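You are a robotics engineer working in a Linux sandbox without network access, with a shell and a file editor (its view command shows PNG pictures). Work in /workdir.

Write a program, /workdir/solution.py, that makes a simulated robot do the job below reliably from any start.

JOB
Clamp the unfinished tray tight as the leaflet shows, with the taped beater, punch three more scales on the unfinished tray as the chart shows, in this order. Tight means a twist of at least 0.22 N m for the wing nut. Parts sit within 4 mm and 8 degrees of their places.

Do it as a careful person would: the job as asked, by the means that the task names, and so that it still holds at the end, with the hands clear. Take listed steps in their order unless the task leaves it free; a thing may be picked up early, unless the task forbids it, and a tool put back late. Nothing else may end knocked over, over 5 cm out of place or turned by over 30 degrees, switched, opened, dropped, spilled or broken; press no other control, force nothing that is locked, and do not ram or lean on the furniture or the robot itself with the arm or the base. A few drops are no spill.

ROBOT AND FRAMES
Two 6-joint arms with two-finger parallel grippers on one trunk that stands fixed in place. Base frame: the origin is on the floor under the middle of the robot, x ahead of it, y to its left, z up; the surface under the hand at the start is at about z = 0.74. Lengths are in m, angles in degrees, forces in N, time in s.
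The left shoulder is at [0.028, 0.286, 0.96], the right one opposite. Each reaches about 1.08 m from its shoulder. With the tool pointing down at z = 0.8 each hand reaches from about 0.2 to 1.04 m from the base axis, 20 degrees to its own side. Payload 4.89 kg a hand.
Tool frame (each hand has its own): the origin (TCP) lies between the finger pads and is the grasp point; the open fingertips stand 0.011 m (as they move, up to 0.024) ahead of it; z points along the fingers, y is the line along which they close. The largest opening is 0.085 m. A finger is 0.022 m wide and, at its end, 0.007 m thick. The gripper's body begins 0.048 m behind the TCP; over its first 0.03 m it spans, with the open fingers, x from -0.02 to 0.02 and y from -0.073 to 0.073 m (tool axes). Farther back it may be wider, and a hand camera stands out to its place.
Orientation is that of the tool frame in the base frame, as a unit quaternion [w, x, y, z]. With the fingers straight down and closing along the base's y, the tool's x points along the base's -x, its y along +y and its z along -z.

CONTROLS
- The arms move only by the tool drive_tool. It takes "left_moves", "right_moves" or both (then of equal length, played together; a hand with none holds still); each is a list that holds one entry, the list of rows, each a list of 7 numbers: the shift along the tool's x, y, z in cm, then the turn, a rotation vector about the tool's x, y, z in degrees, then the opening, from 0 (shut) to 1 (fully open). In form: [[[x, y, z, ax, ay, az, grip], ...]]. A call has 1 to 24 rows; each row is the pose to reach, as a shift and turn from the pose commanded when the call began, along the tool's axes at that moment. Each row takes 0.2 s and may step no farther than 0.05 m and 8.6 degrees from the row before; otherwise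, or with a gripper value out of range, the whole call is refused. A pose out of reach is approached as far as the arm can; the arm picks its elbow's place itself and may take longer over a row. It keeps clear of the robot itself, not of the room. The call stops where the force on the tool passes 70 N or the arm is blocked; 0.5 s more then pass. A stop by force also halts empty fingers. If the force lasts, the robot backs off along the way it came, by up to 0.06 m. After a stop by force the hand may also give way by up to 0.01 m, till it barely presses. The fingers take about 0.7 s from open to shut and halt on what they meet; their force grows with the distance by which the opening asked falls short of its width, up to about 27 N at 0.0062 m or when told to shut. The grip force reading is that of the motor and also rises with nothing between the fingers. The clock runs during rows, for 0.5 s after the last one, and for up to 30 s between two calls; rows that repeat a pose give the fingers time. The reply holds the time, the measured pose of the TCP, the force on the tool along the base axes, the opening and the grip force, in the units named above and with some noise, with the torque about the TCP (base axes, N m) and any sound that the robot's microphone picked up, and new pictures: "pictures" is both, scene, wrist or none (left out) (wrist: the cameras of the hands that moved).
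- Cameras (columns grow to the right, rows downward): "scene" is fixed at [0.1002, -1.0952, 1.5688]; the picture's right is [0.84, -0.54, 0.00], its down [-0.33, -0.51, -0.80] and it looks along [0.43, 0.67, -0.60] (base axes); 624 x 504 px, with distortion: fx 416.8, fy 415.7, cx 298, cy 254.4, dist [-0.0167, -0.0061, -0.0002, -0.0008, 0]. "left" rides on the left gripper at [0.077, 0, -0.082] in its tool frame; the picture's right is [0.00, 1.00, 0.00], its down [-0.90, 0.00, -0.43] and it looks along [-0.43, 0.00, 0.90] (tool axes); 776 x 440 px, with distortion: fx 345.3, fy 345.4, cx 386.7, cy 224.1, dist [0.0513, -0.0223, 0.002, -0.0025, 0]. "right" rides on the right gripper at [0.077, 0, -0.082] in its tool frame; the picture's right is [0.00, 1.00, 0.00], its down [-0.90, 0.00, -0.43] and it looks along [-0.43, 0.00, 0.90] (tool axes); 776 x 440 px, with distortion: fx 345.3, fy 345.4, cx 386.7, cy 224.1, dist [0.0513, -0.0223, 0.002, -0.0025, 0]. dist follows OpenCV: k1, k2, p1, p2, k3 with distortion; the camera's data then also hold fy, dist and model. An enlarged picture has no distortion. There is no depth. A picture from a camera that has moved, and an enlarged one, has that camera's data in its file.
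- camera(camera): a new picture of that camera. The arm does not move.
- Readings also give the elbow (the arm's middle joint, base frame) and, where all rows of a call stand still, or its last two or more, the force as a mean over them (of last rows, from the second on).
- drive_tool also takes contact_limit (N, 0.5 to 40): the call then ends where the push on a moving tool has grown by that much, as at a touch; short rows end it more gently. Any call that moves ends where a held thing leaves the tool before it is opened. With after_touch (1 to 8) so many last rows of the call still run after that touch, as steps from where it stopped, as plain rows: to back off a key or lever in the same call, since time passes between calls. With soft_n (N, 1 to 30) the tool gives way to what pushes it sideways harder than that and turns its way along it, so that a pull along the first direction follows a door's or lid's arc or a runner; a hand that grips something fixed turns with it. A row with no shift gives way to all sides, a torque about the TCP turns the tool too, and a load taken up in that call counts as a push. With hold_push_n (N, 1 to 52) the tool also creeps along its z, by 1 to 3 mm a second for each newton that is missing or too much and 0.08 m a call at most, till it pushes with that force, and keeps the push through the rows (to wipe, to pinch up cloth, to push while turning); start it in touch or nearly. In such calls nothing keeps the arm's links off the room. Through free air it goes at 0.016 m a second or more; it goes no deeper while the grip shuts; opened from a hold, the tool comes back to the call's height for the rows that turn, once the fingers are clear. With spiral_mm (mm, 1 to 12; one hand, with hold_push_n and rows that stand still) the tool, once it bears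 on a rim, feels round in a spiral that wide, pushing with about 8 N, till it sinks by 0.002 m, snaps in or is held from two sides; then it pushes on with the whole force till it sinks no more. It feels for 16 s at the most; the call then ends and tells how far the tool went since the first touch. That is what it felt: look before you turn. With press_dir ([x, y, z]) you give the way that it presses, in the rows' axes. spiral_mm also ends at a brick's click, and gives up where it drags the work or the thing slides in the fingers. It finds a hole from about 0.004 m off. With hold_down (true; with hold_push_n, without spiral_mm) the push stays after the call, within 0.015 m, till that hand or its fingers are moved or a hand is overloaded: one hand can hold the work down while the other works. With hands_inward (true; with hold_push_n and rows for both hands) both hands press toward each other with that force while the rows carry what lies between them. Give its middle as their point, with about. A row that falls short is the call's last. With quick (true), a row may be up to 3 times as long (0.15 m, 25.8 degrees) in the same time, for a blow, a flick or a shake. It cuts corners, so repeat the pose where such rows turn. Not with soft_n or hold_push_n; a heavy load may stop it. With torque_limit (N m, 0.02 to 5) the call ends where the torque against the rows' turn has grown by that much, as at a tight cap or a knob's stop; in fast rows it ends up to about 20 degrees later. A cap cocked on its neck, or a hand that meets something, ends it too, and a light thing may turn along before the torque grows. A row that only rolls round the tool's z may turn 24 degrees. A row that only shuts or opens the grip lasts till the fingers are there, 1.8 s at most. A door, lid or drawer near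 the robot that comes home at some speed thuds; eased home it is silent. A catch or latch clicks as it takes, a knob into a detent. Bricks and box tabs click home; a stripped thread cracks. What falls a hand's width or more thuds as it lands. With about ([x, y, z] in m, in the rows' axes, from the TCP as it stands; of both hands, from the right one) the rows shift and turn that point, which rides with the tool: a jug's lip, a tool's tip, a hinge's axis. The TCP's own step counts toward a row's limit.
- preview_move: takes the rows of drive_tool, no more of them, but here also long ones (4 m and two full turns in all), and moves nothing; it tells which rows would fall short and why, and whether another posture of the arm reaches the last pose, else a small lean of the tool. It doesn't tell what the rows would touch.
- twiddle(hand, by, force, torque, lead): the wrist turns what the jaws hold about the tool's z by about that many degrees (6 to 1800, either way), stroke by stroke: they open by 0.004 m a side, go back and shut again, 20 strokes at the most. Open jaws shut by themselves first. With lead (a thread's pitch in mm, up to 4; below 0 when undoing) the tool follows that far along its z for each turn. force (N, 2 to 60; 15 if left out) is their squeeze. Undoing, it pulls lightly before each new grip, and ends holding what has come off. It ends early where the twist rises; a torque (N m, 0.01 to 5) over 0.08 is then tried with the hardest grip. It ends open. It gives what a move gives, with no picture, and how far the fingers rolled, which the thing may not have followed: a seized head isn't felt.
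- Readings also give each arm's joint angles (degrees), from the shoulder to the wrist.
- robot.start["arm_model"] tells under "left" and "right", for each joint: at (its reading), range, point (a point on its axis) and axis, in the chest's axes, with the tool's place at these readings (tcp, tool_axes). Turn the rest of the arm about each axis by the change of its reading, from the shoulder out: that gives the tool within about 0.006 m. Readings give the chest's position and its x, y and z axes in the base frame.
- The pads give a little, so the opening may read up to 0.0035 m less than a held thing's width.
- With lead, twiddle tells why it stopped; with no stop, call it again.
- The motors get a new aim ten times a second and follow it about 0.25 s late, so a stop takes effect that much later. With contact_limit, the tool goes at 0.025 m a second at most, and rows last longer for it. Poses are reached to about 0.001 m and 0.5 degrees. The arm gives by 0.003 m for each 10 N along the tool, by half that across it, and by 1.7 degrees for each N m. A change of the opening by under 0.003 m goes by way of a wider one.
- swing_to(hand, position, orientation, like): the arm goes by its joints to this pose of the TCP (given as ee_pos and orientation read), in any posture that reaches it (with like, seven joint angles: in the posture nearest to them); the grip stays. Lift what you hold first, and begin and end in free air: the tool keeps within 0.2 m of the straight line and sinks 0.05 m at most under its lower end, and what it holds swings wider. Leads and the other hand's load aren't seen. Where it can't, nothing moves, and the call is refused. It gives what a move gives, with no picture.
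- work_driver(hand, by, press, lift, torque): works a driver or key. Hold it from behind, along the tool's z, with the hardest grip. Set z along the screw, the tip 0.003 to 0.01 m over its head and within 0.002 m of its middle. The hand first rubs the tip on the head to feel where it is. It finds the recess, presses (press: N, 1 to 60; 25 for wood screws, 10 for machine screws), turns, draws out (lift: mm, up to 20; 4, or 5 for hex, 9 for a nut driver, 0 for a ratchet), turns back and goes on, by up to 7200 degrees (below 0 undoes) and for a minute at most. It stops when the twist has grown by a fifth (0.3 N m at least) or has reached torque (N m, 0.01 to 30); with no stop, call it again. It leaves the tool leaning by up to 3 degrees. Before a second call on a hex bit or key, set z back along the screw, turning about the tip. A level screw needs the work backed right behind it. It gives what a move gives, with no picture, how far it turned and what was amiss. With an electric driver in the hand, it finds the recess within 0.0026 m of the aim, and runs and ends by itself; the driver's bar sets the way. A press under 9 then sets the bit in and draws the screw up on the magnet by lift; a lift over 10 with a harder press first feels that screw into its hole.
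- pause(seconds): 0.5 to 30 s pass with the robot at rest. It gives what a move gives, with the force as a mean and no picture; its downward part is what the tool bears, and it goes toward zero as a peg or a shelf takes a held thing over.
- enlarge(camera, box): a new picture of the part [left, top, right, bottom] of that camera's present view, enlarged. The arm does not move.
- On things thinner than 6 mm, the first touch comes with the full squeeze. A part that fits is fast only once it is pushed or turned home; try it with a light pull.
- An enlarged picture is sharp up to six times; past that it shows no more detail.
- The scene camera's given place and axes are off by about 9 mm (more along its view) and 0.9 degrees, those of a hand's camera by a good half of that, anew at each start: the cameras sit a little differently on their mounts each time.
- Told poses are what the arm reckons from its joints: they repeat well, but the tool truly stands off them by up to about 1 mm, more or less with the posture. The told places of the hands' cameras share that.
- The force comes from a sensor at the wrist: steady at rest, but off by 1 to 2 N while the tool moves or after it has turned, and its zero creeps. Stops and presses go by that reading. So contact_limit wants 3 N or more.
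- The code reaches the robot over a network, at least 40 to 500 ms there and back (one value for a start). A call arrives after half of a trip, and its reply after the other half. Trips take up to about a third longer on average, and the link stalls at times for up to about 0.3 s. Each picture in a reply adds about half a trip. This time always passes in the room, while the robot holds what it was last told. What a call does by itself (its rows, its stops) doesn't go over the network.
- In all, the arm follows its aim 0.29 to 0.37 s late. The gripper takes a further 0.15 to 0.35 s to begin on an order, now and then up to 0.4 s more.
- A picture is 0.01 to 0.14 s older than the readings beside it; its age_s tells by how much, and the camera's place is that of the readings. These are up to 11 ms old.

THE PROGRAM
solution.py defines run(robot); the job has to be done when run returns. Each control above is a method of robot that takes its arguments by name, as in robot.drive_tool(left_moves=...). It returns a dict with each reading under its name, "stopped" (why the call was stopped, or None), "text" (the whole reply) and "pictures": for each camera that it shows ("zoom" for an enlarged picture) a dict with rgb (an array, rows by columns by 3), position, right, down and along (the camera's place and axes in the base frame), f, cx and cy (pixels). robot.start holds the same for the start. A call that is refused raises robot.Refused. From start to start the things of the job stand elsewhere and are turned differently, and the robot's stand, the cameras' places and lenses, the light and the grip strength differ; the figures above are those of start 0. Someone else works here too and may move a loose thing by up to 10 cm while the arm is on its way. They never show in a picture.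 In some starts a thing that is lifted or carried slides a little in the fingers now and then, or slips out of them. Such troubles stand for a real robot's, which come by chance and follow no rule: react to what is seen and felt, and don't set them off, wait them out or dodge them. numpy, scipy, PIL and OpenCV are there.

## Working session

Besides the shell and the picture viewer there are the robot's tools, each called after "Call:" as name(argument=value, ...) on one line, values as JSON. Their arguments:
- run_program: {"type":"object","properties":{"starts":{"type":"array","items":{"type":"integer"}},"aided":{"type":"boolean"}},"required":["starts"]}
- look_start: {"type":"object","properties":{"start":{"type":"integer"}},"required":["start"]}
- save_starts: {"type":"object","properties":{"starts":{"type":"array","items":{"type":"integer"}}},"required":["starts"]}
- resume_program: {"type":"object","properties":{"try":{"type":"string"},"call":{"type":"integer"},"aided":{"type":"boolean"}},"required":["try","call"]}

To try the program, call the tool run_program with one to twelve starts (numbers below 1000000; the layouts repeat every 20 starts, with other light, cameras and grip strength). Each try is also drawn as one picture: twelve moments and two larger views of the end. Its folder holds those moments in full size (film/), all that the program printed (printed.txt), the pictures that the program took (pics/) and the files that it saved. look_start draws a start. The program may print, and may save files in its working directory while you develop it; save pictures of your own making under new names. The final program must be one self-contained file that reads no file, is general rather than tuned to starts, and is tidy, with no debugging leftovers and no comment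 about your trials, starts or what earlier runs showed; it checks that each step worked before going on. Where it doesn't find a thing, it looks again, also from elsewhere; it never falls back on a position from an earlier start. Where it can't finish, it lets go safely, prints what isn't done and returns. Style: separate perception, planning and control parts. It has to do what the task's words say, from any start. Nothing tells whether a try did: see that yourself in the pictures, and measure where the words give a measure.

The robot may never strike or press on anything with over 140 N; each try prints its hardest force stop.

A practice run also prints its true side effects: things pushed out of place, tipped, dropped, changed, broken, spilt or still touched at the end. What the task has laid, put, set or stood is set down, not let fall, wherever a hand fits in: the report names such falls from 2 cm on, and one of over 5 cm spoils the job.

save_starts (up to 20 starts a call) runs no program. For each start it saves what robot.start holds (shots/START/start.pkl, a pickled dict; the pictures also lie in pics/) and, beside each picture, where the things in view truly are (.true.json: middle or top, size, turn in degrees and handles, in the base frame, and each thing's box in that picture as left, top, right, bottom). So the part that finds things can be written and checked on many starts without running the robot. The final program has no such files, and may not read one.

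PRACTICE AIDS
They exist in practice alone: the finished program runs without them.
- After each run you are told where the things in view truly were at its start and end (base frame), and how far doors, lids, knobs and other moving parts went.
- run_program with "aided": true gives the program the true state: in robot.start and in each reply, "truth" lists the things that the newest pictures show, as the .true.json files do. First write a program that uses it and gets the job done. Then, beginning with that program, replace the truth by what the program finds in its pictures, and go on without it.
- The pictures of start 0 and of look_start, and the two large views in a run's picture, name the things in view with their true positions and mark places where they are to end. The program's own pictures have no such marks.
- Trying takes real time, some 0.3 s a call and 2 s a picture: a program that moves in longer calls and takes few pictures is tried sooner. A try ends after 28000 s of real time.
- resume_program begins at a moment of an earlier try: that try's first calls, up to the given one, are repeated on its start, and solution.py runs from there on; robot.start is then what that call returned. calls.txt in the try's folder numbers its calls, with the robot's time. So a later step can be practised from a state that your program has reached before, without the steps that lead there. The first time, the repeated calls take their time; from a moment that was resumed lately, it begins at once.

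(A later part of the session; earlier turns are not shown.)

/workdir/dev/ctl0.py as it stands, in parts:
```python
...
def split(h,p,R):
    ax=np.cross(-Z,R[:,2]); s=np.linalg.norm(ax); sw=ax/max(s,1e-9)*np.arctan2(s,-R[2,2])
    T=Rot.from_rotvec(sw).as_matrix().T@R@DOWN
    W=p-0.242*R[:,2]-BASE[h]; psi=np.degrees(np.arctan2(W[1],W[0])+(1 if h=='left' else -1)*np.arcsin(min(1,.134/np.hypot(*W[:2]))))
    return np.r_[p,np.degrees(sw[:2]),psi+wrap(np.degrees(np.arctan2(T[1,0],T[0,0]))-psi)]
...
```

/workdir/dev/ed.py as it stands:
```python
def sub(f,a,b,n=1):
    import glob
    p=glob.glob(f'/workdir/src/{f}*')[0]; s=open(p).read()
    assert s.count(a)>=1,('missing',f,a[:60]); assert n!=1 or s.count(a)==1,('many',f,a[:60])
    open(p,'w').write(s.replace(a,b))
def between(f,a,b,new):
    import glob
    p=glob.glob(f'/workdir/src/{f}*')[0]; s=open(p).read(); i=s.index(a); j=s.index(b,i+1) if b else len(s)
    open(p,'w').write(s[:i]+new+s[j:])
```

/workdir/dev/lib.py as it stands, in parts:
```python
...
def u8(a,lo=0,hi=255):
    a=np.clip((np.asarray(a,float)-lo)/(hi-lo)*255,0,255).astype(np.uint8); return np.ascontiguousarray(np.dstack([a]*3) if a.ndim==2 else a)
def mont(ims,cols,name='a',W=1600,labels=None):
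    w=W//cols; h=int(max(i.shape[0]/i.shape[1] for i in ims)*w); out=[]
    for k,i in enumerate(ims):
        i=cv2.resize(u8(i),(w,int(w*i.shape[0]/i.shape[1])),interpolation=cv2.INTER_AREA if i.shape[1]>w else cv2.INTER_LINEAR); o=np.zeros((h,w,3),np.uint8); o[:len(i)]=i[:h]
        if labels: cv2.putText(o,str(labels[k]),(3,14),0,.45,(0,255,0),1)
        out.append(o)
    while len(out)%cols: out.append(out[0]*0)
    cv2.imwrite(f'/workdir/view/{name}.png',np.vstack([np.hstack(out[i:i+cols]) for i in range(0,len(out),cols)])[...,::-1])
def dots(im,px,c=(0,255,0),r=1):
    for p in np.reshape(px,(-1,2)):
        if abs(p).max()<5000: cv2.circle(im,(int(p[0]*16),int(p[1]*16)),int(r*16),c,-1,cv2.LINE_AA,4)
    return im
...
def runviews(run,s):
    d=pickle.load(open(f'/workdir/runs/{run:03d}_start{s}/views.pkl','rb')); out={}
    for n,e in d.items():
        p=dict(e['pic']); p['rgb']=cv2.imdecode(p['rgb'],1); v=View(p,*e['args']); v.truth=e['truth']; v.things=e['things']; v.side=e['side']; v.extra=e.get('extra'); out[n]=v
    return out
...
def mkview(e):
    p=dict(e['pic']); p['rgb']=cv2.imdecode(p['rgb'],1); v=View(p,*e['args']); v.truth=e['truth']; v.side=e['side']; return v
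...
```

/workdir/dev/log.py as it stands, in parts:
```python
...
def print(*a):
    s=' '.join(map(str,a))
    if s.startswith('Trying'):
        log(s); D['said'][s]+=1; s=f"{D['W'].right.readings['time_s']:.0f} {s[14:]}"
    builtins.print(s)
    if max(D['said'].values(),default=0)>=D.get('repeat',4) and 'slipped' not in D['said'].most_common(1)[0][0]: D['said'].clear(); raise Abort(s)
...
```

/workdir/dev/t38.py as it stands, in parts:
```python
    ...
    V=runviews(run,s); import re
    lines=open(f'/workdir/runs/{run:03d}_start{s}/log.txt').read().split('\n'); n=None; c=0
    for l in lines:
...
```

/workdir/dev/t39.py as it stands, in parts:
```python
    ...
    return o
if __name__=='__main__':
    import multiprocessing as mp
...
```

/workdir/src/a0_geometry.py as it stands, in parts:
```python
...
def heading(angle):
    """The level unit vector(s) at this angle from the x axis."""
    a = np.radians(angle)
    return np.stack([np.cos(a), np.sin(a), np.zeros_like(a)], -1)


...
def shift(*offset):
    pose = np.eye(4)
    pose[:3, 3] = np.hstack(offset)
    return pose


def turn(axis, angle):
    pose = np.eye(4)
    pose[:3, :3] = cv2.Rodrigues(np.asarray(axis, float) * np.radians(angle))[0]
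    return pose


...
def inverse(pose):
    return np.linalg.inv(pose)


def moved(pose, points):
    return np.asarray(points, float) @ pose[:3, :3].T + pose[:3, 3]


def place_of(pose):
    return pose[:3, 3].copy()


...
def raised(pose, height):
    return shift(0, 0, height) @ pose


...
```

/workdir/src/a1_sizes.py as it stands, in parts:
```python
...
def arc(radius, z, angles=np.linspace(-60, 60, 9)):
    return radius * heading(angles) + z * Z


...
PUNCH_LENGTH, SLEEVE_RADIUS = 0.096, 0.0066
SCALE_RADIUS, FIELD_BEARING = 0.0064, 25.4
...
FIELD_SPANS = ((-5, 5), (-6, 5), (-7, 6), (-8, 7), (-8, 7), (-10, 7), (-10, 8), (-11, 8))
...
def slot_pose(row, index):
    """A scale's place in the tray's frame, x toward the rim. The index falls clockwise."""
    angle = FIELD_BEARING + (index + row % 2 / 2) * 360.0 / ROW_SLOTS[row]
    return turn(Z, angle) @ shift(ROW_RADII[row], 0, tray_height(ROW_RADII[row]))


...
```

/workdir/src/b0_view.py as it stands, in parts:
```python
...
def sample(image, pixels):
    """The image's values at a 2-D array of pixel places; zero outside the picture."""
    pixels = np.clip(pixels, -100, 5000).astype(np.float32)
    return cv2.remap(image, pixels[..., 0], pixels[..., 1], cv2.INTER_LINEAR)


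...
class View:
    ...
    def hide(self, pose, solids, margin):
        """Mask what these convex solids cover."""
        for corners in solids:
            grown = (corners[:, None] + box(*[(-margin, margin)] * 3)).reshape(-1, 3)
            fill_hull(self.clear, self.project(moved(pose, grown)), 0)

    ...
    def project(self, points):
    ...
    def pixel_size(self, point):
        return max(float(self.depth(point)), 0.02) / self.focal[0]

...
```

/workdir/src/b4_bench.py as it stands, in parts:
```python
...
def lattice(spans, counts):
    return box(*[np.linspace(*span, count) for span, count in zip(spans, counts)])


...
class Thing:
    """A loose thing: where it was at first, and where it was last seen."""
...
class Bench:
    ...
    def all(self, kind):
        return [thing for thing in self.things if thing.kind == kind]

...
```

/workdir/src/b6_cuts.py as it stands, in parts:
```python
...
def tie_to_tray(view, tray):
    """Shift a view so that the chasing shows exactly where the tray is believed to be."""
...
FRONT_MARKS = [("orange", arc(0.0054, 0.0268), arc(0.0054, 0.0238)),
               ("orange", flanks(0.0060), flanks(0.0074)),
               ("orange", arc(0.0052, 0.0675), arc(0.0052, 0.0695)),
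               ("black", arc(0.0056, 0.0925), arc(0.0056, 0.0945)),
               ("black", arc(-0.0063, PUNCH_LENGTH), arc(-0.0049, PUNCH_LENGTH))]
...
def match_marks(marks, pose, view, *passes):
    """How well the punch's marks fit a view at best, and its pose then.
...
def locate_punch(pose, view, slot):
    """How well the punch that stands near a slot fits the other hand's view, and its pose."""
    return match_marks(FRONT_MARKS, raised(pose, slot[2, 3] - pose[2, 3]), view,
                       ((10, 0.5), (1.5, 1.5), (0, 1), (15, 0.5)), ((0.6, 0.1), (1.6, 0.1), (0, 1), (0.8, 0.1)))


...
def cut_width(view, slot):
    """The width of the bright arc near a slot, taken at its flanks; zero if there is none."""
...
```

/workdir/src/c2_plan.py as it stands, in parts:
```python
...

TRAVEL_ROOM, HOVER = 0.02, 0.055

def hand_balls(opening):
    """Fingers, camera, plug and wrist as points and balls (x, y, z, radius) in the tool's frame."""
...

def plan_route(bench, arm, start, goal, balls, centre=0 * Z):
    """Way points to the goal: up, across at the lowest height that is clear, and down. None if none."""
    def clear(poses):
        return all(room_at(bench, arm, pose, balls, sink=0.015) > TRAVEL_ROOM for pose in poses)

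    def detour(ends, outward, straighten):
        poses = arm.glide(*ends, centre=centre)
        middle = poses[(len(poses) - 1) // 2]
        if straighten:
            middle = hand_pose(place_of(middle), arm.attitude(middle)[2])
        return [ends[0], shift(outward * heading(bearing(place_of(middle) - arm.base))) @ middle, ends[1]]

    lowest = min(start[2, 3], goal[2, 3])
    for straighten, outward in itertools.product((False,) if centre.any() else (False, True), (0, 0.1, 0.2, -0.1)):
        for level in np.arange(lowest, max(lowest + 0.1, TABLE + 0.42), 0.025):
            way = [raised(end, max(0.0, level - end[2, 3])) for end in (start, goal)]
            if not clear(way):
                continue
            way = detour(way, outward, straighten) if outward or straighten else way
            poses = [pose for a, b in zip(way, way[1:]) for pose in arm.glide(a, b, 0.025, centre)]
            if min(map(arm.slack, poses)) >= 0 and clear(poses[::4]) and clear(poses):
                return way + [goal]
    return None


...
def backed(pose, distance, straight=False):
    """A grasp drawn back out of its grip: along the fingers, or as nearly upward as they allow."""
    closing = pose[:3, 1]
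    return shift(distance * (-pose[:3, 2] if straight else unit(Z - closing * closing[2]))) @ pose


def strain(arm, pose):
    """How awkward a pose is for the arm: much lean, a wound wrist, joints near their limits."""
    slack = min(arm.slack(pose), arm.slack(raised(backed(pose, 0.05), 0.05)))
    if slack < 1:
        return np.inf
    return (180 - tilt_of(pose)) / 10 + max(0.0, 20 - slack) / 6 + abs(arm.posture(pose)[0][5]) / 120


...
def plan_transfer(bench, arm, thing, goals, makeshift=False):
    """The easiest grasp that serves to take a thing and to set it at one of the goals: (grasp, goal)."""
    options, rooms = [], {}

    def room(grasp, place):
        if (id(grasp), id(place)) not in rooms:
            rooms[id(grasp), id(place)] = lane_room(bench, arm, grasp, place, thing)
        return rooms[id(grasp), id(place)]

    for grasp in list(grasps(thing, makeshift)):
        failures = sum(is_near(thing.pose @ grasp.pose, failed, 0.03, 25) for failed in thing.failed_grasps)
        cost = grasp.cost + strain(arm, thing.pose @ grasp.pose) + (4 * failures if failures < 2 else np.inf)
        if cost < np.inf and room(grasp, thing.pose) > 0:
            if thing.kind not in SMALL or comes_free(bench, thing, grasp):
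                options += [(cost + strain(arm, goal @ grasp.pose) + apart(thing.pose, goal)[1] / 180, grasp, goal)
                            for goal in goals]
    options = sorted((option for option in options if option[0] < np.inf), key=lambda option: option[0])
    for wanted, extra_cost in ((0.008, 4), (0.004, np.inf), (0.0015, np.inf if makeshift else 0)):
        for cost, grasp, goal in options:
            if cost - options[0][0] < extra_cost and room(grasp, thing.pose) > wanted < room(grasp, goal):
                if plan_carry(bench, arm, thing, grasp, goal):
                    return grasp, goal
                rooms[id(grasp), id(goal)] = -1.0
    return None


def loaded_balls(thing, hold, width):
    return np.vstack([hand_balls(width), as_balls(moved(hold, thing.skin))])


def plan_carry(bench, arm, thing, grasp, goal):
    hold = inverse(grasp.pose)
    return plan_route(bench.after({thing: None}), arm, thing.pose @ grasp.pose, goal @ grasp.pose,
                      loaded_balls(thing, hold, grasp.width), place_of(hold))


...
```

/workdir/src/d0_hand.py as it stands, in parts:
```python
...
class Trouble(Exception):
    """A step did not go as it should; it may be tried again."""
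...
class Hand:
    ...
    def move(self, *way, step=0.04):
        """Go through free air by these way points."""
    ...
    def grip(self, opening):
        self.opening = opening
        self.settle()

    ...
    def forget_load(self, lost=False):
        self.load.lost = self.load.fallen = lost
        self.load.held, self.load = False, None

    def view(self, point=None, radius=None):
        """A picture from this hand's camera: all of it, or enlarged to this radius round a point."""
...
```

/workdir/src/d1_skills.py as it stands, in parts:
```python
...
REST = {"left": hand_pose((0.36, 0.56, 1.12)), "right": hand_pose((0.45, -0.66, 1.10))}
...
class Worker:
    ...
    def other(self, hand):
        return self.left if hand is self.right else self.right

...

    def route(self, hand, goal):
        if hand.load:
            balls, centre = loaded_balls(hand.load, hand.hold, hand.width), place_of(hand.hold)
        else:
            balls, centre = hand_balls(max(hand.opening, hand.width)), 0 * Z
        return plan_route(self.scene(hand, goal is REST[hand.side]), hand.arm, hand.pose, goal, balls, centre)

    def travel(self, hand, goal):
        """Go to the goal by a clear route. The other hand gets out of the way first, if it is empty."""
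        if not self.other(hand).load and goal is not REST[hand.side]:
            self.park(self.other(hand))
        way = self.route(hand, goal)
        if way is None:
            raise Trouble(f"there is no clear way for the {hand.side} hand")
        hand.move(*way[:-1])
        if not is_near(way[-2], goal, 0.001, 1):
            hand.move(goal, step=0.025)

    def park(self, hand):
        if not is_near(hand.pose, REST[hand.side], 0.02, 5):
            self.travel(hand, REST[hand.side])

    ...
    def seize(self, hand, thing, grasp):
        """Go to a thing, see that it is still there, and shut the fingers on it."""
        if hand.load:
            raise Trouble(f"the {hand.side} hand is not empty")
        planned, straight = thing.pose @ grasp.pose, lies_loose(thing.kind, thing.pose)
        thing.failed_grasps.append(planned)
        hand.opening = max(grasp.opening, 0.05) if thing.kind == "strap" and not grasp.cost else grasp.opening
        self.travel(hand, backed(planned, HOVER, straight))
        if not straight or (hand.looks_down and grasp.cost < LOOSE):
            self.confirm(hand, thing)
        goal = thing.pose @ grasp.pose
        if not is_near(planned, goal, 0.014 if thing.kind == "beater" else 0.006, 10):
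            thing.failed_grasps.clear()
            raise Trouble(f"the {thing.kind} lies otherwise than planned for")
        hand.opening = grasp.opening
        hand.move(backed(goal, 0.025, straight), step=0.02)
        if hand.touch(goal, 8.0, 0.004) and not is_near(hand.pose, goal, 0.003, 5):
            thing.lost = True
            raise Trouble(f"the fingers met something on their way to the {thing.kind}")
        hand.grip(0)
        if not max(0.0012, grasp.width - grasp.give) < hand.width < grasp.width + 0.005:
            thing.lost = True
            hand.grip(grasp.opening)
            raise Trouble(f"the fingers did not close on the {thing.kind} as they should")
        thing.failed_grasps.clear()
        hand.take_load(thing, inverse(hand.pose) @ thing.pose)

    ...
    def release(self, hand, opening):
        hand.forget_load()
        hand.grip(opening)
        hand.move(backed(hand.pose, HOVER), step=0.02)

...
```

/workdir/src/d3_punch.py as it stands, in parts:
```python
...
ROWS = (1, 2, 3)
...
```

```bash
cd /workdir/dev; cat > e6.py <<'EOF'
from ed import *
sub('c2','TRAVEL_ROOM, HOVER = 0.02, 0.055','TRAVEL_ROOM, LEAST_ROOM, HOVER = 0.02, 0.006, 0.055')
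sub('c2','def plan_route(bench, arm, start, goal, balls, centre=0 * Z):','def plan_route(bench, arm, start, goal, balls, centre, room=TRAVEL_ROOM):')
sub('c2','sink=0.015) > TRAVEL_ROOM for pose in poses)','sink=0.015) > room for pose in poses)')
sub('c2','''                rooms[id(grasp), id(goal)] = -1.0
''','''                rooms[id(grasp), id(thing.pose if id(grasp) in barred else goal)] = -1.0
                barred.add(id(grasp))
''')
sub('c2','options, rooms = [], {}','options, rooms, barred = [], {}, set()')
sub('c2','''loaded_balls(thing, hold, grasp.width), place_of(hold))''','''loaded_balls(thing, hold, grasp.width), place_of(hold), 2 * LEAST_ROOM)''')
between('d1','    def route(self','        hand.move(*way[:-1])','''    def route(self, hand, goal, room=TRAVEL_ROOM, start=None):
        if hand.load:
            balls, centre = loaded_balls(hand.load, hand.hold, hand.width), place_of(hand.hold)
        else:
            balls, centre = hand_balls(max(hand.opening, hand.width)), 0 * Z
        scene = self.scene(hand, goal is REST[hand.side])
        return plan_route(scene, hand.arm, hand.pose if start is None else start, goal, balls, centre, room)

    def roundabout_route(self, hand, goal):
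        """A route on which the hand does all its turning high over the board."""
        hubs = [shift(place_of(self.bench.board) + 0.33 * Z - place_of(end)) @ end for end in (hand.pose, goal)]
        legs = [self.route(hand, end, LEAST_ROOM, start) for start, end in zip([hand.pose, *hubs], [*hubs, goal])]
        return sum(legs, []) if all(legs) else None

    def travel(self, hand, goal):
        """Go to the goal by a clear route. The other hand gets out of the way first, if it is empty."""
        if not self.other(hand).load and goal is not REST[hand.side]:
            self.park(self.other(hand))
        way = self.route(hand, goal) or self.route(hand, goal, LEAST_ROOM) or self.roundabout_route(hand, goal)
        if way is None:
            raise Trouble(f"there is no clear way for the {hand.side} hand")
''')
sub('c2','''def strain(''','''def hover(thing):
    """How far over its grasp a hand stops to look at a thing. The beater's tape has to be in view."""
    return HOVER + 0.05 * (thing.kind == "beater")


def strain(''')
sub('d1','self.travel(hand, backed(planned, HOVER, straight))','self.travel(hand, backed(planned, hover(thing), straight))')
sub('d1','''        hand.forget_load()
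        hand.grip(opening)
        hand.move(backed(hand.pose, HOVER), step=0.02)''','''        height = hover(hand.load)
        hand.forget_load()
        hand.grip(opening)
        hand.move(backed(hand.pose, height), step=0.02)''')
EOF
python e6.py; cat > cuts.py <<'EOF'
from lib import *
run=int(sys.argv[1]); ims=[];L=[]
for d in sorted(glob.glob(f'/workdir/runs/{run:03d}_start*')):
    s=int(d.split('start')[1]); E=pickle.load(open(d+'/views.pkl','rb')); ns=[n for n in E if 'cut' in E[n].get('extra',{})]
    if not ns: continue
    e=E[ns[-1]]; v=mkview(e); T=[p for k,p in e['things'] if k=='tray'][0]; tie_to_tray(v,T); S=T@slot_pose(2,-8); o=[]
    g=np.stack(np.meshgrid(np.linspace(.02,-.014,340),np.linspace(.02,-.014,340)),-1)[...,::-1]
    ims.append(sample(v.rgb,v.project(moved(S,np.dstack([g,0*g[...,0]]))))); L.append(s); grey=v.rgb.mean(2)
    for r in ROWS:
        c=[]
        for i in(-1,0):
            sl=T@slot_pose(r,FIELD_SPANS[r][0]+i); C=lattice(((-.003,.003),(-.003,.003),(0,0)),(41,41,1))
            P=moved(sl,C[:,None,None]+(SCALE_RADIUS+np.array([-9,-2,0,2,9])/1e4)[:,None]*heading(np.linspace(-75,75,31))[:,None])
            lv=sample(grey,v.project(P.reshape(len(C),-1,3))).reshape(P.shape[:3]); c.append(C[np.mean(np.clip(lv[...,1:4].mean(2)-lv[...,::4].max(2),-20,40),1).argmax()])
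        sl=[T@slot_pose(r,FIELD_SPANS[r][0]+i) for i in(-1,0)]
        o.append(f'{((c[0]-c[1])*1000)[:2].round(1)} {cut_width(v,sl[0])*1000:.2f}/{cut_width(v,sl[1])*1000:.2f}'.ljust(24))
    log=open(d+'/log.txt').read()
    import re
    print(s,*o,'blows',log.count(' strike '),'twists',re.findall(r'tighten \d+ (\S+)',log)[-3:])
mont(ims,6,labels=L,W=1600)
EOF
python cuts.py 48
```

```text
80 [0.3 1.4] 0.78/0.83      [ 0.6 -0.6] 0.78/0.85    [0.4 0. ] 0.78/0.88      blows 9 twists ['0.42', '0.44', '0.47']
81 [-1.   0.3] 0.68/0.78    [-0.1 -0.3] 0.68/0.78    [ 0.  -0.3] 0.73/0.83    blows 11 twists ['0.43', '0.45', '0.49']
82 [0.3 0.3] 0.68/0.76      [ 1.5 -0.9] 0.68/0.78    [ 1.4 -0.4] 0.73/0.83    blows 9 twists ['0.45', '0.43', '0.51']
83 [-0.6 -0.1] 0.73/0.83    [ 1.  -1.5] 0.68/0.83    [ 0.6 -0.1] 0.78/0.88    blows 9 twists ['0.44', '0.44', '0.49']
84 [1. 0.] 0.73/0.78        [ 2.1 -0.5] 0.68/0.83    [ 1.5 -0.6] 0.73/0.83    blows 9 twists ['0.43', '0.44', '0.5']
85 [-1.2  0.5] 0.73/0.54    [-0.3 -0.6] 0.68/0.78    [0.3 0.3] 0.73/0.83      blows 9 twists ['0.44', '0.43000000000000005', '0.54']
87 [ 0.  -0.1] 0.73/0.83    [ 0.3 -2.1] 0.00/0.78    [ 0.8 -0.3] 0.78/0.88    blows 9 twists ['0.42', '0.45', '0.45']
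89 [-0.6  1. ] 0.73/0.78    [-0.1 -0.3] 0.73/0.83    [ 0.8 -0.6] 0.73/0.83    blows 9 twists ['0.44', '0.44', '0.47']
90 [-0.1 -0.1] 0.73/0.83    [1.2 0.6] 0.00/0.78      [0.  0.1] 0.85/0.88      blows 9 twists ['0.42000000000000004', '0.44', '0.45']
91 [0.1 0. ] 0.73/0.71      [ 0. -1.] 0.73/0.83      [ 0.5 -0.6] 0.73/0.83    blows 11 twists ['0.43', '0.45999999999999996', '0.48']
92 [ 0.1 -0.6] 0.73/0.83    [ 0.5 -0.8] 0.73/0.83    [1.4 0.1] 0.78/0.88      blows 9 twists ['0.51', '0.43', '0.51']
```

View /workdir/view/a.png

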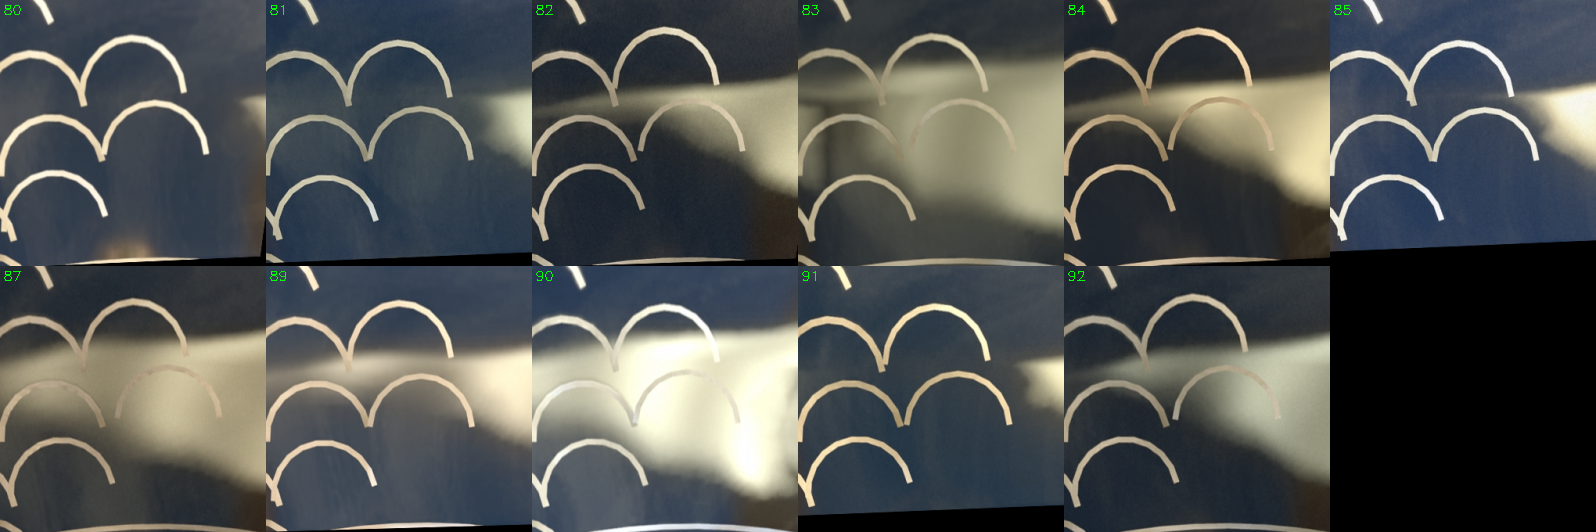

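```bash
cd /workdir; for s in 84 87 85; do echo == $s; grep " punch [0-9]* 0\|strike" runs/048_start$s/log.txt | sed 's/  */ /g; s/ yaw.*tilt/ t/' | cut -c8-140 | awk '/strike/{printf "S "; next} {print}'; done
```

```text
== 84
punch 455 0.67 off [2.3 0.7 0. ] moved [ 1.2 -0.1 -0. ] tie [-0.5 -0.4] err[-0.3 -1. -0. ] t 2.7/4 F [-0.3 0.1 2.6]
punch 460 0.59 off [ 0.1 -0.2 -0. ] moved [-0.1 0. -0. ] tie [-0.3 -0.4] err[-0.8 -0.6 -0. ] t 0.2/2 F [ 0. -0.9 2.5]
S punch 467 0.68 off [0.4 0. 0. ] moved [ 0.6 0.4 -0.1] tie [-0.1 -0.3] err[-0.8 -0.7 -0. ] t 0.5/2 F [0.6 0.2 3.4]
S punch 474 0.62 off [ 0.9 0. -0. ] moved [-0. -0.1 -0.1] tie [-0.2 -0.3] err[-0. -1. -0.] t 0.6/2 F [ 0.4 -0.1 3.6]
S punch 490 0.61 off [-0.3 -0. -0. ] moved [-0.4 0. -0. ] tie [-0.7 0.1] err[-0.4 -0.4 -0. ] t 0.1/2 F [-0.4 0.5 2.5]
S punch 497 0.55 off [-0.4 0.1 0. ] moved [-0.2 0.1 -0.1] tie [-0.3 -0.4] err[-0.4 -0.4 0. ] t 0.2/2 F [-0.2 0.3 3.9]
S punch 504 0.58 off [-0.4 0.4 0. ] moved [ 0.2 0.1 -0. ] tie [-0.5 -0. ] err[ 0. -0.4 -0. ] t 0.3/2 F [0.2 0.7 3.3]
S punch 520 0.60 off [-0.5 -0.3 -0. ] moved [-0.2 -0.2 -1.2] tie [-0.4 -0.3] err[-0.1 0.3 -1. ] t 0.5/2 F [-0.4 0.2 2.5]
S punch 528 0.57 off [-0. 0.3 0. ] moved [1. 0.5 0.1] tie [-0.3 -0.1] err[ 0.1 -0.2 -1. ] t 0.7/2 F [0.3 0.2 2.9]
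S punch 535 0.63 off [-0.1 -0.1 -0. ] moved [-0.2 0.1 -0.1] tie [-0.5 0. ] err[-0.1 0.2 -1. ] t 0.8/2 F [0.6 0.3 2.6]
S == 87
punch 351 0.68 off [0.7 1.3 0. ] moved [ 0.4 1.4 -1. ] tie [ 0.3 -0.6] err[ 0.4 -1. -0. ] t 1.6/3 F [0. 0.2 2.6]
punch 356 0.64 off [-0.4 -0.2 -0. ] moved [ 0.2 -0. -0.1] tie [ 0.3 -0.6] err[ 0.1 -1.4 -0. ] t 0.2/1 F [-0.9 -0.4 2.8]
S punch 363 0.64 off [-0. 0.9 0. ] moved [ 0.3 0.8 -0. ] tie [ 0.2 -0.4] err[ 0.7 -1. -0. ] t 0.2/1 F [-0.1 0.2 4.4]
S punch 370 0.67 off [ 0.2 0.4 -0. ] moved [-0.1 0.3 -0.2] tie [-0.4 -0.4] err[ 0.3 -0.7 -0. ] t 0.6/1 F [-0.4 -0.2 3.4]
S punch 386 0.49 off [ 0.8 0.3 -0. ] moved [-0.5 -0.1 -1.3] tie [-0. -0.6] err[ 0.6 -0.5 -0. ] t 0.2/1 F [-0.4 0. 3.1]
punch 391 0.53 off [-0. -0.4 0. ] moved [ 0.2 -0.1 0.1] tie [ 0.1 -0.6] err[-0.2 -0.5 0. ] t 0.1/1 F [0.8 0.2 3.1]
S punch 398 0.53 off [ 0.4 -0.3 0. ] moved [ 0.6 -0.2 -0.1] tie [ 0.2 -0.5] err[-0.3 -0.9 0. ] t 0.2/1 F [0.3 0.1 3.4]
S punch 405 0.56 off [0.8 0.2 0. ] moved [0.2 0.4 0.1] tie [ 0.5 -0.4] err[-0. -1.2 -0. ] t 0.5/2 F [0.2 0.5 4.4]
S punch 421 0.51 off [-1. 0.7 -0. ] moved [-0.4 -0.3 -1.8] tie [-0. -0.4] err[ 0.3 -0.2 -1. ] t 0.3/1 F [-0.1 0.3 2.3]
punch 426 0.49 off [-0.4 0.2 0. ] moved [-0.1 0.3 -0.1] tie [-0. -0.4] err[ 0.4 -0.5 -1. ] t 0.1/1 F [-0.5 0.3 3. ]
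S punch 433 0.50 off [-0.3 0.6 -0. ] moved [ 1. -0.3 0.2] tie [-0.1 -0.4] err[ 0.7 -0.6 -1. ] t 0.2/1 F [1.2 0.6 4. ]
S punch 440 0.50 off [-0.3 0.8 -0. ] moved [-0.2 0.1 -0. ] tie [ 0.3 -0.4] err[ 1. -0.4 -1. ] t 0.6/1 F [1.3 0.8 4.2]
S == 85
punch 304 0.79 off [0.8 0.3 0. ] moved [ 0.5 -0. -0. ] tie [-0.1 -0.4] err[ 0.2 -0.3 -0. ] t 2.5/3 F [-0.2 0.8 2.7]
punch 309 0.72 off [-0.6 -0.7 -0. ] moved [-0. -0.3 -0. ] tie [-0.1 -0.4] err[-0.3 -0.4 -0. ] t 0.1/0 F [-0.6 0. 2.6]
punch 314 0.73 off [ 0.2 -0.1 -0. ] moved [-0.1 0. -0.1] tie [-0.2 -0.4] err[-0. -0.3 -0. ] t 0.2/0 F [0.9 1. 3. ]
S punch 321 0.73 off [ 0.4 -0.3 -0. ] moved [-0.6 0.4 0.1] tie [-0.1 -0.2] err[-0.2 -0.2 -0. ] t 0.4/0 F [-0.3 0.5 3.6]
S punch 328 0.75 off [ 0.5 -0.4 0. ] moved [0.1 0.1 0. ] tie [-0.2 -0.3] err[-0.4 -0.1 -0. ] t 0.5/1 F [0.3 0.4 4. ]
S punch 344 0.66 off [ 0. -0.8 -0. ] moved [-0.2 -0.3 -0.3] tie [-0.4 -0.1] err[-0.4 -0.7 -0. ] t 0.1/0 F [-1.2 -0.1 2.4]
punch 349 0.66 off [-0.2 0.8 -0. ] moved [ 0.2 0.1 -0. ] tie [-0.4 -0.1] err[-0.5 -0.7 -0. ] t 0.4/0 F [-0.8 -0.2 2.9]
punch 354 0.63 off [-0.5 0.3 -0. ] moved [ 0. 0. -0.1] tie [-0.4 -0.1] err[-0.2 -0.2 -0. ] t 0.1/0 F [ 0. -0.1 3. ]
S punch 361 0.63 off [-0.9 0.4 0. ] moved [ 0.3 -0.2 0. ] tie [-0.3 -0.1] err[-0.8 0. -0. ] t 0.3/0 F [0.7 0. 3.3]
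punch 366 0.62 off [-0.7 0. 0. ] moved [-0.4 -0. 0. ] tie [-0.5 -0.2] err[-0.5 0.1 -0. ] t 0.3/0 F [-0.4 0.1 3.7]
punch 371 0.62 off [-0.1 0.1 0. ] moved [ 0. 0. -0.1] tie [-0.5 -0.2] err[-0.5 -0.3 -0. ] t 0.3/0 F [-0.7 0.3 2.8]
S punch 378 0.66 off [-0.3 0. 0. ] moved [ 0.9 -0.2 0.1] tie [-0.4 -0. ] err[-0.5 0.1 0. ] t 0.2/1 F [0.1 0.5 3.5]
S punch 440 0.72 off [-0.2 0.5 0. ] moved [ 0.1 0.3 -0.7] tie [-0.5 -0.2] err[ 0.4 -0.4 -0. ] t 1.4/2 F [-0.6 0. 2.3]
S punch 447 0.72 off [-0.5 0.6 -0. ] moved [-0.2 -0. -0.1] tie [-0.1 -0.1] err[-0.4 -0.2 -0. ] t 1.4/2 F [0.3 0.7 3.4]
S punch 454 0.72 off [-0.3 0.3 -0. ] moved [-0.5 0.3 -0.2] tie [-0.1 -0.2] err[ 0.4 -0.1 -0. ] t 1.5/2 F [0.7 0.4 3.2]
S 
```

```bash
cd /workdir/dev; cat > t42.py <<'EOF'
from lib import *
ims=[];L=[]
for s,n in((84,490),(87,391),(82,None),(92,None),(85,371),(81,None)):
    E=pickle.load(open(f'/workdir/runs/048_start{s}/views.pkl','rb')); ns=[k for k in E if 'holder' in E[k].get('extra',{})]; n=n or ns[len(ns)//2]
    e=E[n]; v=mkview(e); th=dict(e['things']); v.hide(th['beater'],[Thing('beater',th['beater']).skin],.002); tie_to_tray(v,th['tray']); sl=e['extra']['slot']; sc,p=locate_punch(th['punch'],v,sl)
    im=cv2.resize(u8(v.rgb),None,fx=2,fy=2,interpolation=cv2.INTER_CUBIC)
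    for c,a,b in FRONT_MARKS: dots(im,2*v.project(moved(p,(a+b)/2))+.5,r=1)
    dots(im,2*v.project(moved(p,arc(SCALE_RADIUS,0,np.linspace(-85,85,9))))+.5,(255,0,0),r=1)
    c=2*v.project(moved(p,.052*Z)); ims.append(cv2.getRectSubPix(im,(260,760),tuple(map(float,c)))); L.append(f'{s}.{n}')
mont(ims,6,labels=L,W=1560)
EOF
python t42.py
```

```text
(no output)
```

View /workdir/view/a.png

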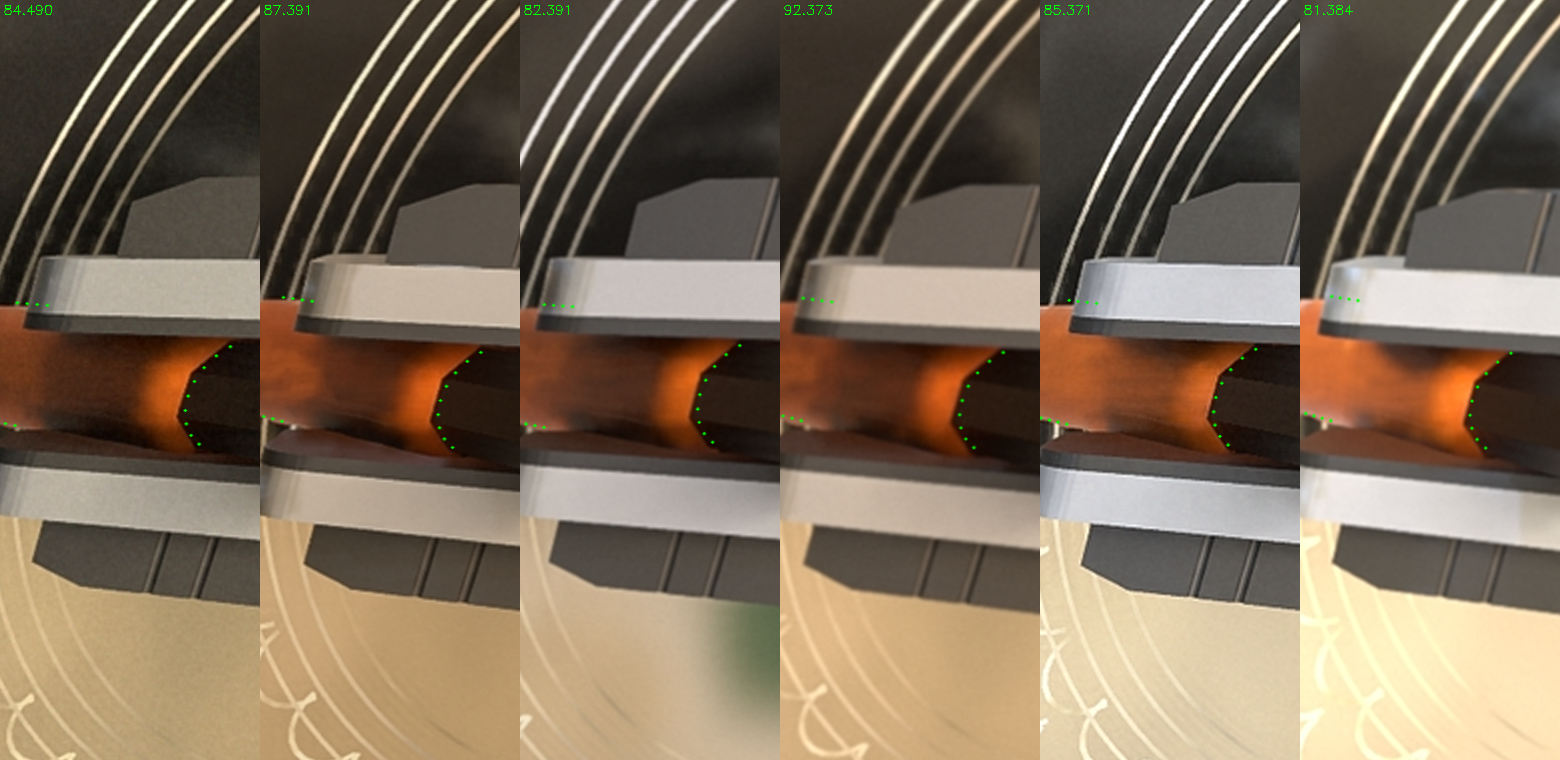

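```bash
cd /workdir/dev; sed -i 's/(260,760)/(760,200)/; s/mont(ims,6/mont(ims,2/' t42.py; python t42.py
```

```text
(no output)
```

View /workdir/view/a.png

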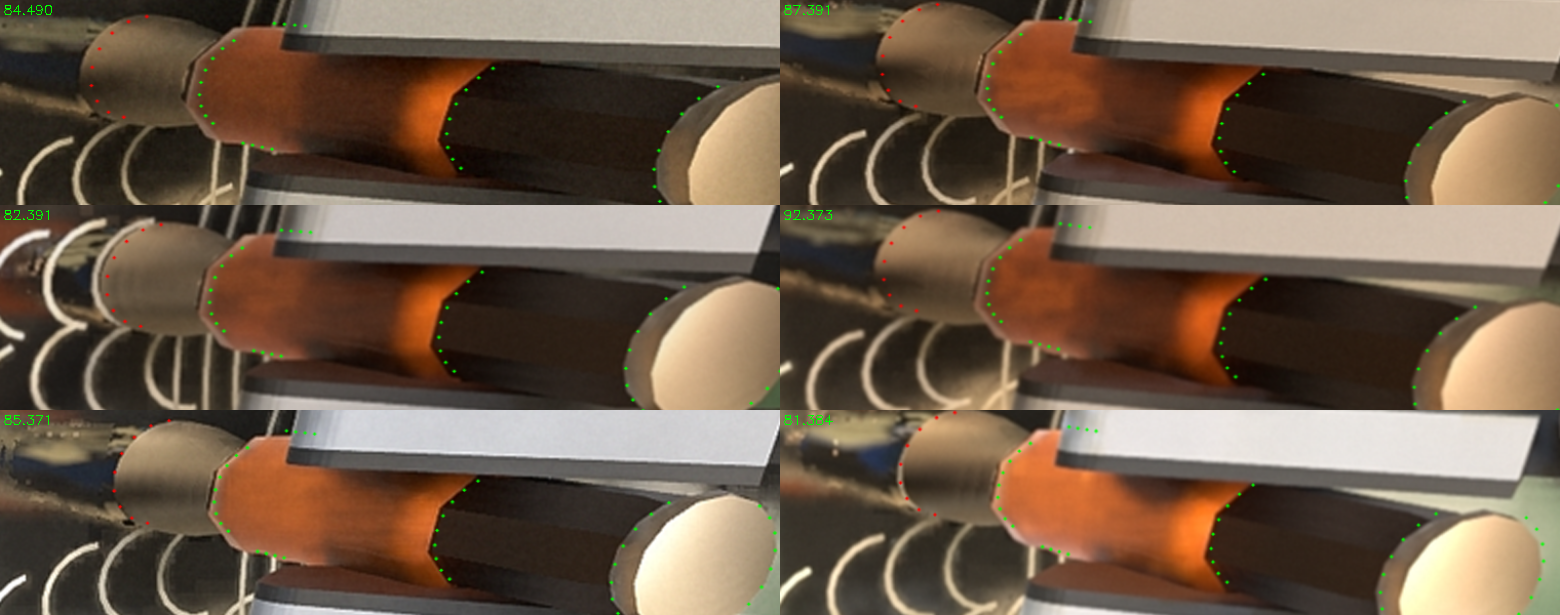

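```bash
cd /workdir/dev; cat > t43.py <<'EOF'
from lib import *
import re
def arcpos(v,sl):
    grey=v.rgb.mean(2); C=lattice(((-.003,.003),(-.003,.003),(0,0)),(41,41,1))
    P=moved(sl,C[:,None,None]+(SCALE_RADIUS+np.array([-9,-2,0,2,9])/1e4)[:,None]*heading(np.linspace(-75,75,31))[:,None])
    lv=sample(grey,v.project(P.reshape(len(C),-1,3))).reshape(P.shape[:3]); return C[np.mean(np.clip(lv[...,1:4].mean(2)-lv[...,::4].max(2),-20,40),1).argmax()]
out=[]
for d in sorted(glob.glob('/workdir/runs/04[58]_start*')):
    E=pickle.load(open(d+'/views.pkl','rb')); log=open(d+'/log.txt').read(); S=[int(x) for x in re.findall(r' strike (\d+)',log)]
    PN=[n for n in E if 'holder' in E[n].get('extra',{})]; groups={}
    for s in S:
        n=max(k for k in PN if k<s); groups.setdefault(tuple(place_of(E[n]['extra']['slot']).round(3)),[]).append(n)
    for r,(k,ns) in zip(ROWS,groups.items()):
        cs=[n for n in E if 'cut' in E[n].get('extra',{}) and tuple(place_of(E[n]['extra']['cut']).round(3))==k]
        if not cs: continue
        v=mkview(E[cs[-1]]); T=dict(E[cs[-1]]['things'])['tray']; tie_to_tray(v,T); a,b=[arcpos(v,T@slot_pose(r,FIELD_SPANS[r][0]+i)) for i in(-1,0)]; looks=[]
        for n in ns[:3]:
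            e=E[n]; v=mkview(e); th=dict(e['things']); v.hide(th['beater'],[Thing('beater',th['beater']).skin],.002); tie_to_tray(v,T); looks.append((e,v.pose))
        out.append((d[-2:],r,(a-b)[:2],looks))
pickle.dump(out,open('cutset.pkl','wb')); print(len(out))
EOF
python t43.py; cat > t44.py <<'EOF'
from lib import *
S=pickle.load(open('cutset.pkl','rb')); C=[]
for s,r,c,looks in S:
    o=[]
    for e,vp in looks:
        v=mkview(e); v.pose=vp; sl=e['extra']['slot']; o.append((v,sl,locate_punch(dict(e['things'])['punch'],v,sl)[1]))
    C.append(o)
truth=np.array([s[2] for s in S])*1000
def rep(name,f,ks=(0,)):
    est=np.array([np.mean([place_of(inverse(o[k][1])@f(o[k][2],o[k][0]))[:2] for k in ks],0) for o in C])*1000; e=truth-est
    print(name,'mean',e.mean(0).round(2),'sd',e.std(0).round(2),'max',abs(e-e.mean(0)).max(0).round(1))
def edge(parts,st=.0003,k=.2,reach=.002):
    def f(p,v):
        off=lattice(((-reach,reach),(-reach,reach),(0,0)),(41,41,1)); im=np.log(v.rgb+30); t=0
        for P,N in parts:
            a,b=[sample(im,v.project(moved(p,P+w*st*N+off[:,None]))) for w in(-1,1)]; j=np.linalg.norm(a-b,axis=2); t=t+(j/(j+k)).mean(1)
        return p@shift(off[t.argmax()])
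    return f
if __name__=='__main__':
    for ks in((0,),(1,),(2,),(0,1,2)): rep(f'now {ks}',lambda p,v:p,ks)
    A=np.linspace(-70,110,31); tip=(arc(.0064,0,np.linspace(-80,80,33)),heading(np.linspace(-80,80,33))); sl=(arc(.0064,.0265,A),heading(A))
    rep('tip',edge([tip])); rep('sleeve',edge([sl])); rep('both',edge([tip,sl])); rep('both .5',edge([tip,sl],.0005))
EOF
python t44.py
```

```text
49
now (0,) mean [ 0.61 -0.16] sd [1.04 0.71] max [2.9 1.7]
now (1,) mean [ 0.66 -0.26] sd [1.04 0.74] max [2.7 1.6]
now (2,) mean [ 0.62 -0.26] sd [1.07 0.8 ] max [2.9 1.9]
now (0, 1, 2) mean [ 0.63 -0.23] sd [1.02 0.72] max [2.8 1.6]
tip mean [-0.14 -0.23] sd [0.84 0.66] max [2.9 1.8]
sleeve mean [ 0.36 -0.65] sd [1.05 0.69] max [2.9 2. ]
both mean [-0.11 -0.28] sd [0.84 0.65] max [3.  1.8]
both .5 mean [-0.1 -0.3] sd [0.85 0.68] max [2.8 1.8]
```

```bash
cd /workdir/dev; cat > t45.py <<'EOF'
from t44 import *
tip=(arc(.0064,0,np.linspace(-80,80,33)),heading(np.linspace(-80,80,33))); f=edge([tip],reach=.003)
for s,o,t in zip(S,C,truth):
    e=np.array([place_of(inverse(sl)@f(p,v))[:2] for v,sl,p in o])*1000; e0=np.array([place_of(inverse(sl)@p)[:2] for v,sl,p in o])*1000
    if abs(t-e[0]).max()>1.0 or abs(t).max()>1.5: print(s[0],s[1],'cut',t.round(1),'tip',*e.round(1),'now',*e0.round(1))
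EOF
python t45.py
```

```text
40 2 cut [ 1.8 -1. ] tip [ 1.7 -0.6] [ 1.5 -0.5] [ 1.8 -0.5] now [ 0.  -0.6] [-0.  -0.2] [ 0.3 -0.2]
40 3 cut [ 1.5 -0.7] tip [ 1.1 -0.3] [ 0.9 -0.6] [ 0.8 -0.3] now [-0.4 -0.2] [-0.6  0.3] [-0.7  0.2]
41 1 cut [-1.4  1.2] tip [ 0.1 -0.4] [ 0.8 -0.6] [ 1.1 -0.5] now [-0.4 -0.4] [ 0.  -0.1] [0.  0.1]
43 2 cut [ 0.4 -0.3] tip [0.5 0.7] [0.6 1. ] [1.  0.9] now [0.3 0.1] [0.1 0.8] [0.4 0.4]
45 1 cut [1.6 1.5] tip [1.4 0.6] [1.2 0.8] [1.4 0.4] now [0.5 0.5] [0.  0.8] [-0.3 -0.2]
45 3 cut [1.6 0. ] tip [ 1.4 -0.1] [ 1.4 -0.5] [ 1.5 -0.8] now [ 0.2 -0.4] [-0.3 -0.5] [-0.  -0.3]
46 1 cut [ 3.  -1.4] tip [ 1.2 -0.1] [ 1.7 -0.1] [1.7 0. ] now [-0.1 -0.5] [ 0.3 -0.3] [ 0.4 -0.3]
46 2 cut [1.5 0.4] tip [1.5 0.8] [1.5 0.6] [1.7 0.4] now [-0.1  0.3] [-0.3  0.5] [0.2 0.4]
47 1 cut [1.  0.9] tip [ 0.8 -0.1] [ 0.7 -0.5] [ 0.9 -0.2] now [-0.1 -0.1] [-0.  -0.4] [-0.3 -0.3]
53 1 cut [ 2.2 -1.2] tip [2.  0.2] [2.1 0.2] [2.2 0.1] now [0.5 0.4] [-0.3  0.5] [0.1 0.2]
82 1 cut [1.5 0.7] tip [ 1.5 -0.2] [ 1.2 -0.6] [ 1.8 -0.2] now [ 0.3 -0.2] [ 0.3 -0.3] [-0.6  0.1]
83 1 cut [-1.5 -1.5] tip [ 0.2 -0.2] [ 0.2 -0.2] [ 0.4 -0.1] now [-0.4 -0. ] [-0.6  0.2] [-0.5  0.3]
84 1 cut [0.9 0.4] tip [1.9 0.2] [1.8 0. ] [2.3 0. ] now [ 0.1 -0.2] [0.4 0. ] [0.9 0. ]
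84 3 cut [ 1.5 -0.6] tip [ 1.  -0.1] [1.5 0.1] [ 1.7 -0.2] now [-0.5 -0.3] [-0.   0.3] [-0.1 -0.1]
87 1 cut [-2.1  0.3] tip [ 0.5 -0.3] [1.  0.6] [1.1 0.1] now [-0.4 -0.2] [-0.   0.9] [0.2 0.4]
87 2 cut [ 0.9 -2. ] tip [ 0.9 -0.6] [ 1.3 -0.4] [ 1.7 -0.3] now [-0.  -0.4] [ 0.4 -0.3] [0.8 0.2]
89 1 cut [-2.3  0.8] tip [0.1 0.3] [-0.1  0.2] [0.4 0.2] now [0.1 0. ] [-0.2  0.2] [-0.2  0.7]
89 3 cut [ 0.8 -0.6] tip [-0.2  0.5] [ 0.5 -0.3] [ 0.3 -0.6] now [-0.2  0.5] [ 0.6 -0.1] [-0.2 -0.2]
90 2 cut [ 0.3 -0.4] tip [0.5 0.6] [ 0.2 -0. ] [0.4 0.1] now [0.2 0.3] [-0.1 -0.3] [-0.1  0.3]
92 1 cut [-1.8  0.1] tip [ 1.3 -0.1] [ 0.6 -0.3] [ 0.8 -0.4] now [-0.  -0.1] [-0.3 -0.5] [-0.2 -0.2]
```

```bash
cd /workdir/dev; cat > e7.py <<'EOF'
from ed import *
between('b6','def locate_punch','def locate_held_punch','''def locate_punch(pose, view, slot):
    """How well the punch that stands near a slot fits the other hand's view, and its pose.

    Its colours give the pose; it is then swung about its head till its cutting edge lies on an edge of the
    picture, from which the thin bright cuts are wiped first.
    """
    def sharpness(swung):
        inner, outer = (sample(levels, view.project(moved(swung, arc(radius, 0, np.linspace(-80, 80, 33)))))
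                        for radius in (SCALE_RADIUS - 0.0003, SCALE_RADIUS + 0.0003))
        jumps = np.linalg.norm(inner - outer, axis=1)
        return np.mean(jumps / (jumps + 0.2))

    score, pose = match_marks(FRONT_MARKS, raised(pose, slot[2, 3] - pose[2, 3]), view,
                              ((10, 0.5), (1.5, 1.5), (0, 1), (15, 0.5)),
                              ((0.6, 0.1), (1.6, 0.1), (0, 1), (0.8, 0.1)))
    wiper = np.ones([int(0.0012 / view.pixel_size(place_of(slot))) | 1] * 2)
    levels = np.log(cv2.morphologyEx(view.rgb, cv2.MORPH_OPEN, wiper) + 30)
    head = shift(PUNCH_LENGTH * Z)
    swings = [pose @ head @ turn(Y, pitch) @ inverse(head) for pitch in np.linspace(-1.3, 0.4, 18)]
    return score, max(swings, key=sharpness)


''')
EOF
python e7.py; cat > t45.py <<'EOF'
from t44 import *
E=np.array([[place_of(inverse(sl)@p)[:2] for v,sl,p in o] for o in C])*1000; ok=np.array([s[1]>1 for s in S])
e=(truth-E.mean(1))[ok]; print(e.mean(0),e.std(0),abs(e).max(0)); print('spread',np.ptp(E,axis=1).max(0),E.std(1).mean(0)); print(int(0.0012 / C[0][0][0].pixel_size(place_of(C[0][0][1])))|1)
EOF
python t45.py
```

```text
[ 0.0204 -0.4687] [0.3081 0.4148] [0.8019 1.788 ]
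spread [2.0835 1.0295] [0.1905 0.1909]
5
```

```bash
cd /workdir; ls view | head -50; grep -h -A12 '"name": ".*chart' shots/3/pics/000_scene.true.json | tr -d ' \n' | cut -c1-300
```

```text
a.png
b.png
c.png
o.png
scenes0.png
scenes1.png
scenes2.png
scenes3.png
```

```bash
cd /workdir; cat shots/*/pics/000_*.true.json | grep -o '"name": "[^"]*"' | sort | uniq -c; ls runs | cut -c1-3 | uniq -c | head -8; ls runs/001_start*/pics | head -30
```

```text
    192 "name": "clamp strap"
     30 "name": "clamping leaflet"
      3 "name": "light switch rocker"
     96 "name": "orange punch"
     96 "name": "ring pad"
     96 "name": "taped beater"
     96 "name": "unfinished tray"
    192 "name": "wing nut"
      1 002
      1 003
      6 004
      1 005
      4 006
      1 007
      1 008
      1 009ls: cannot access 'runs/001_start*/pics': No such file or directory
```

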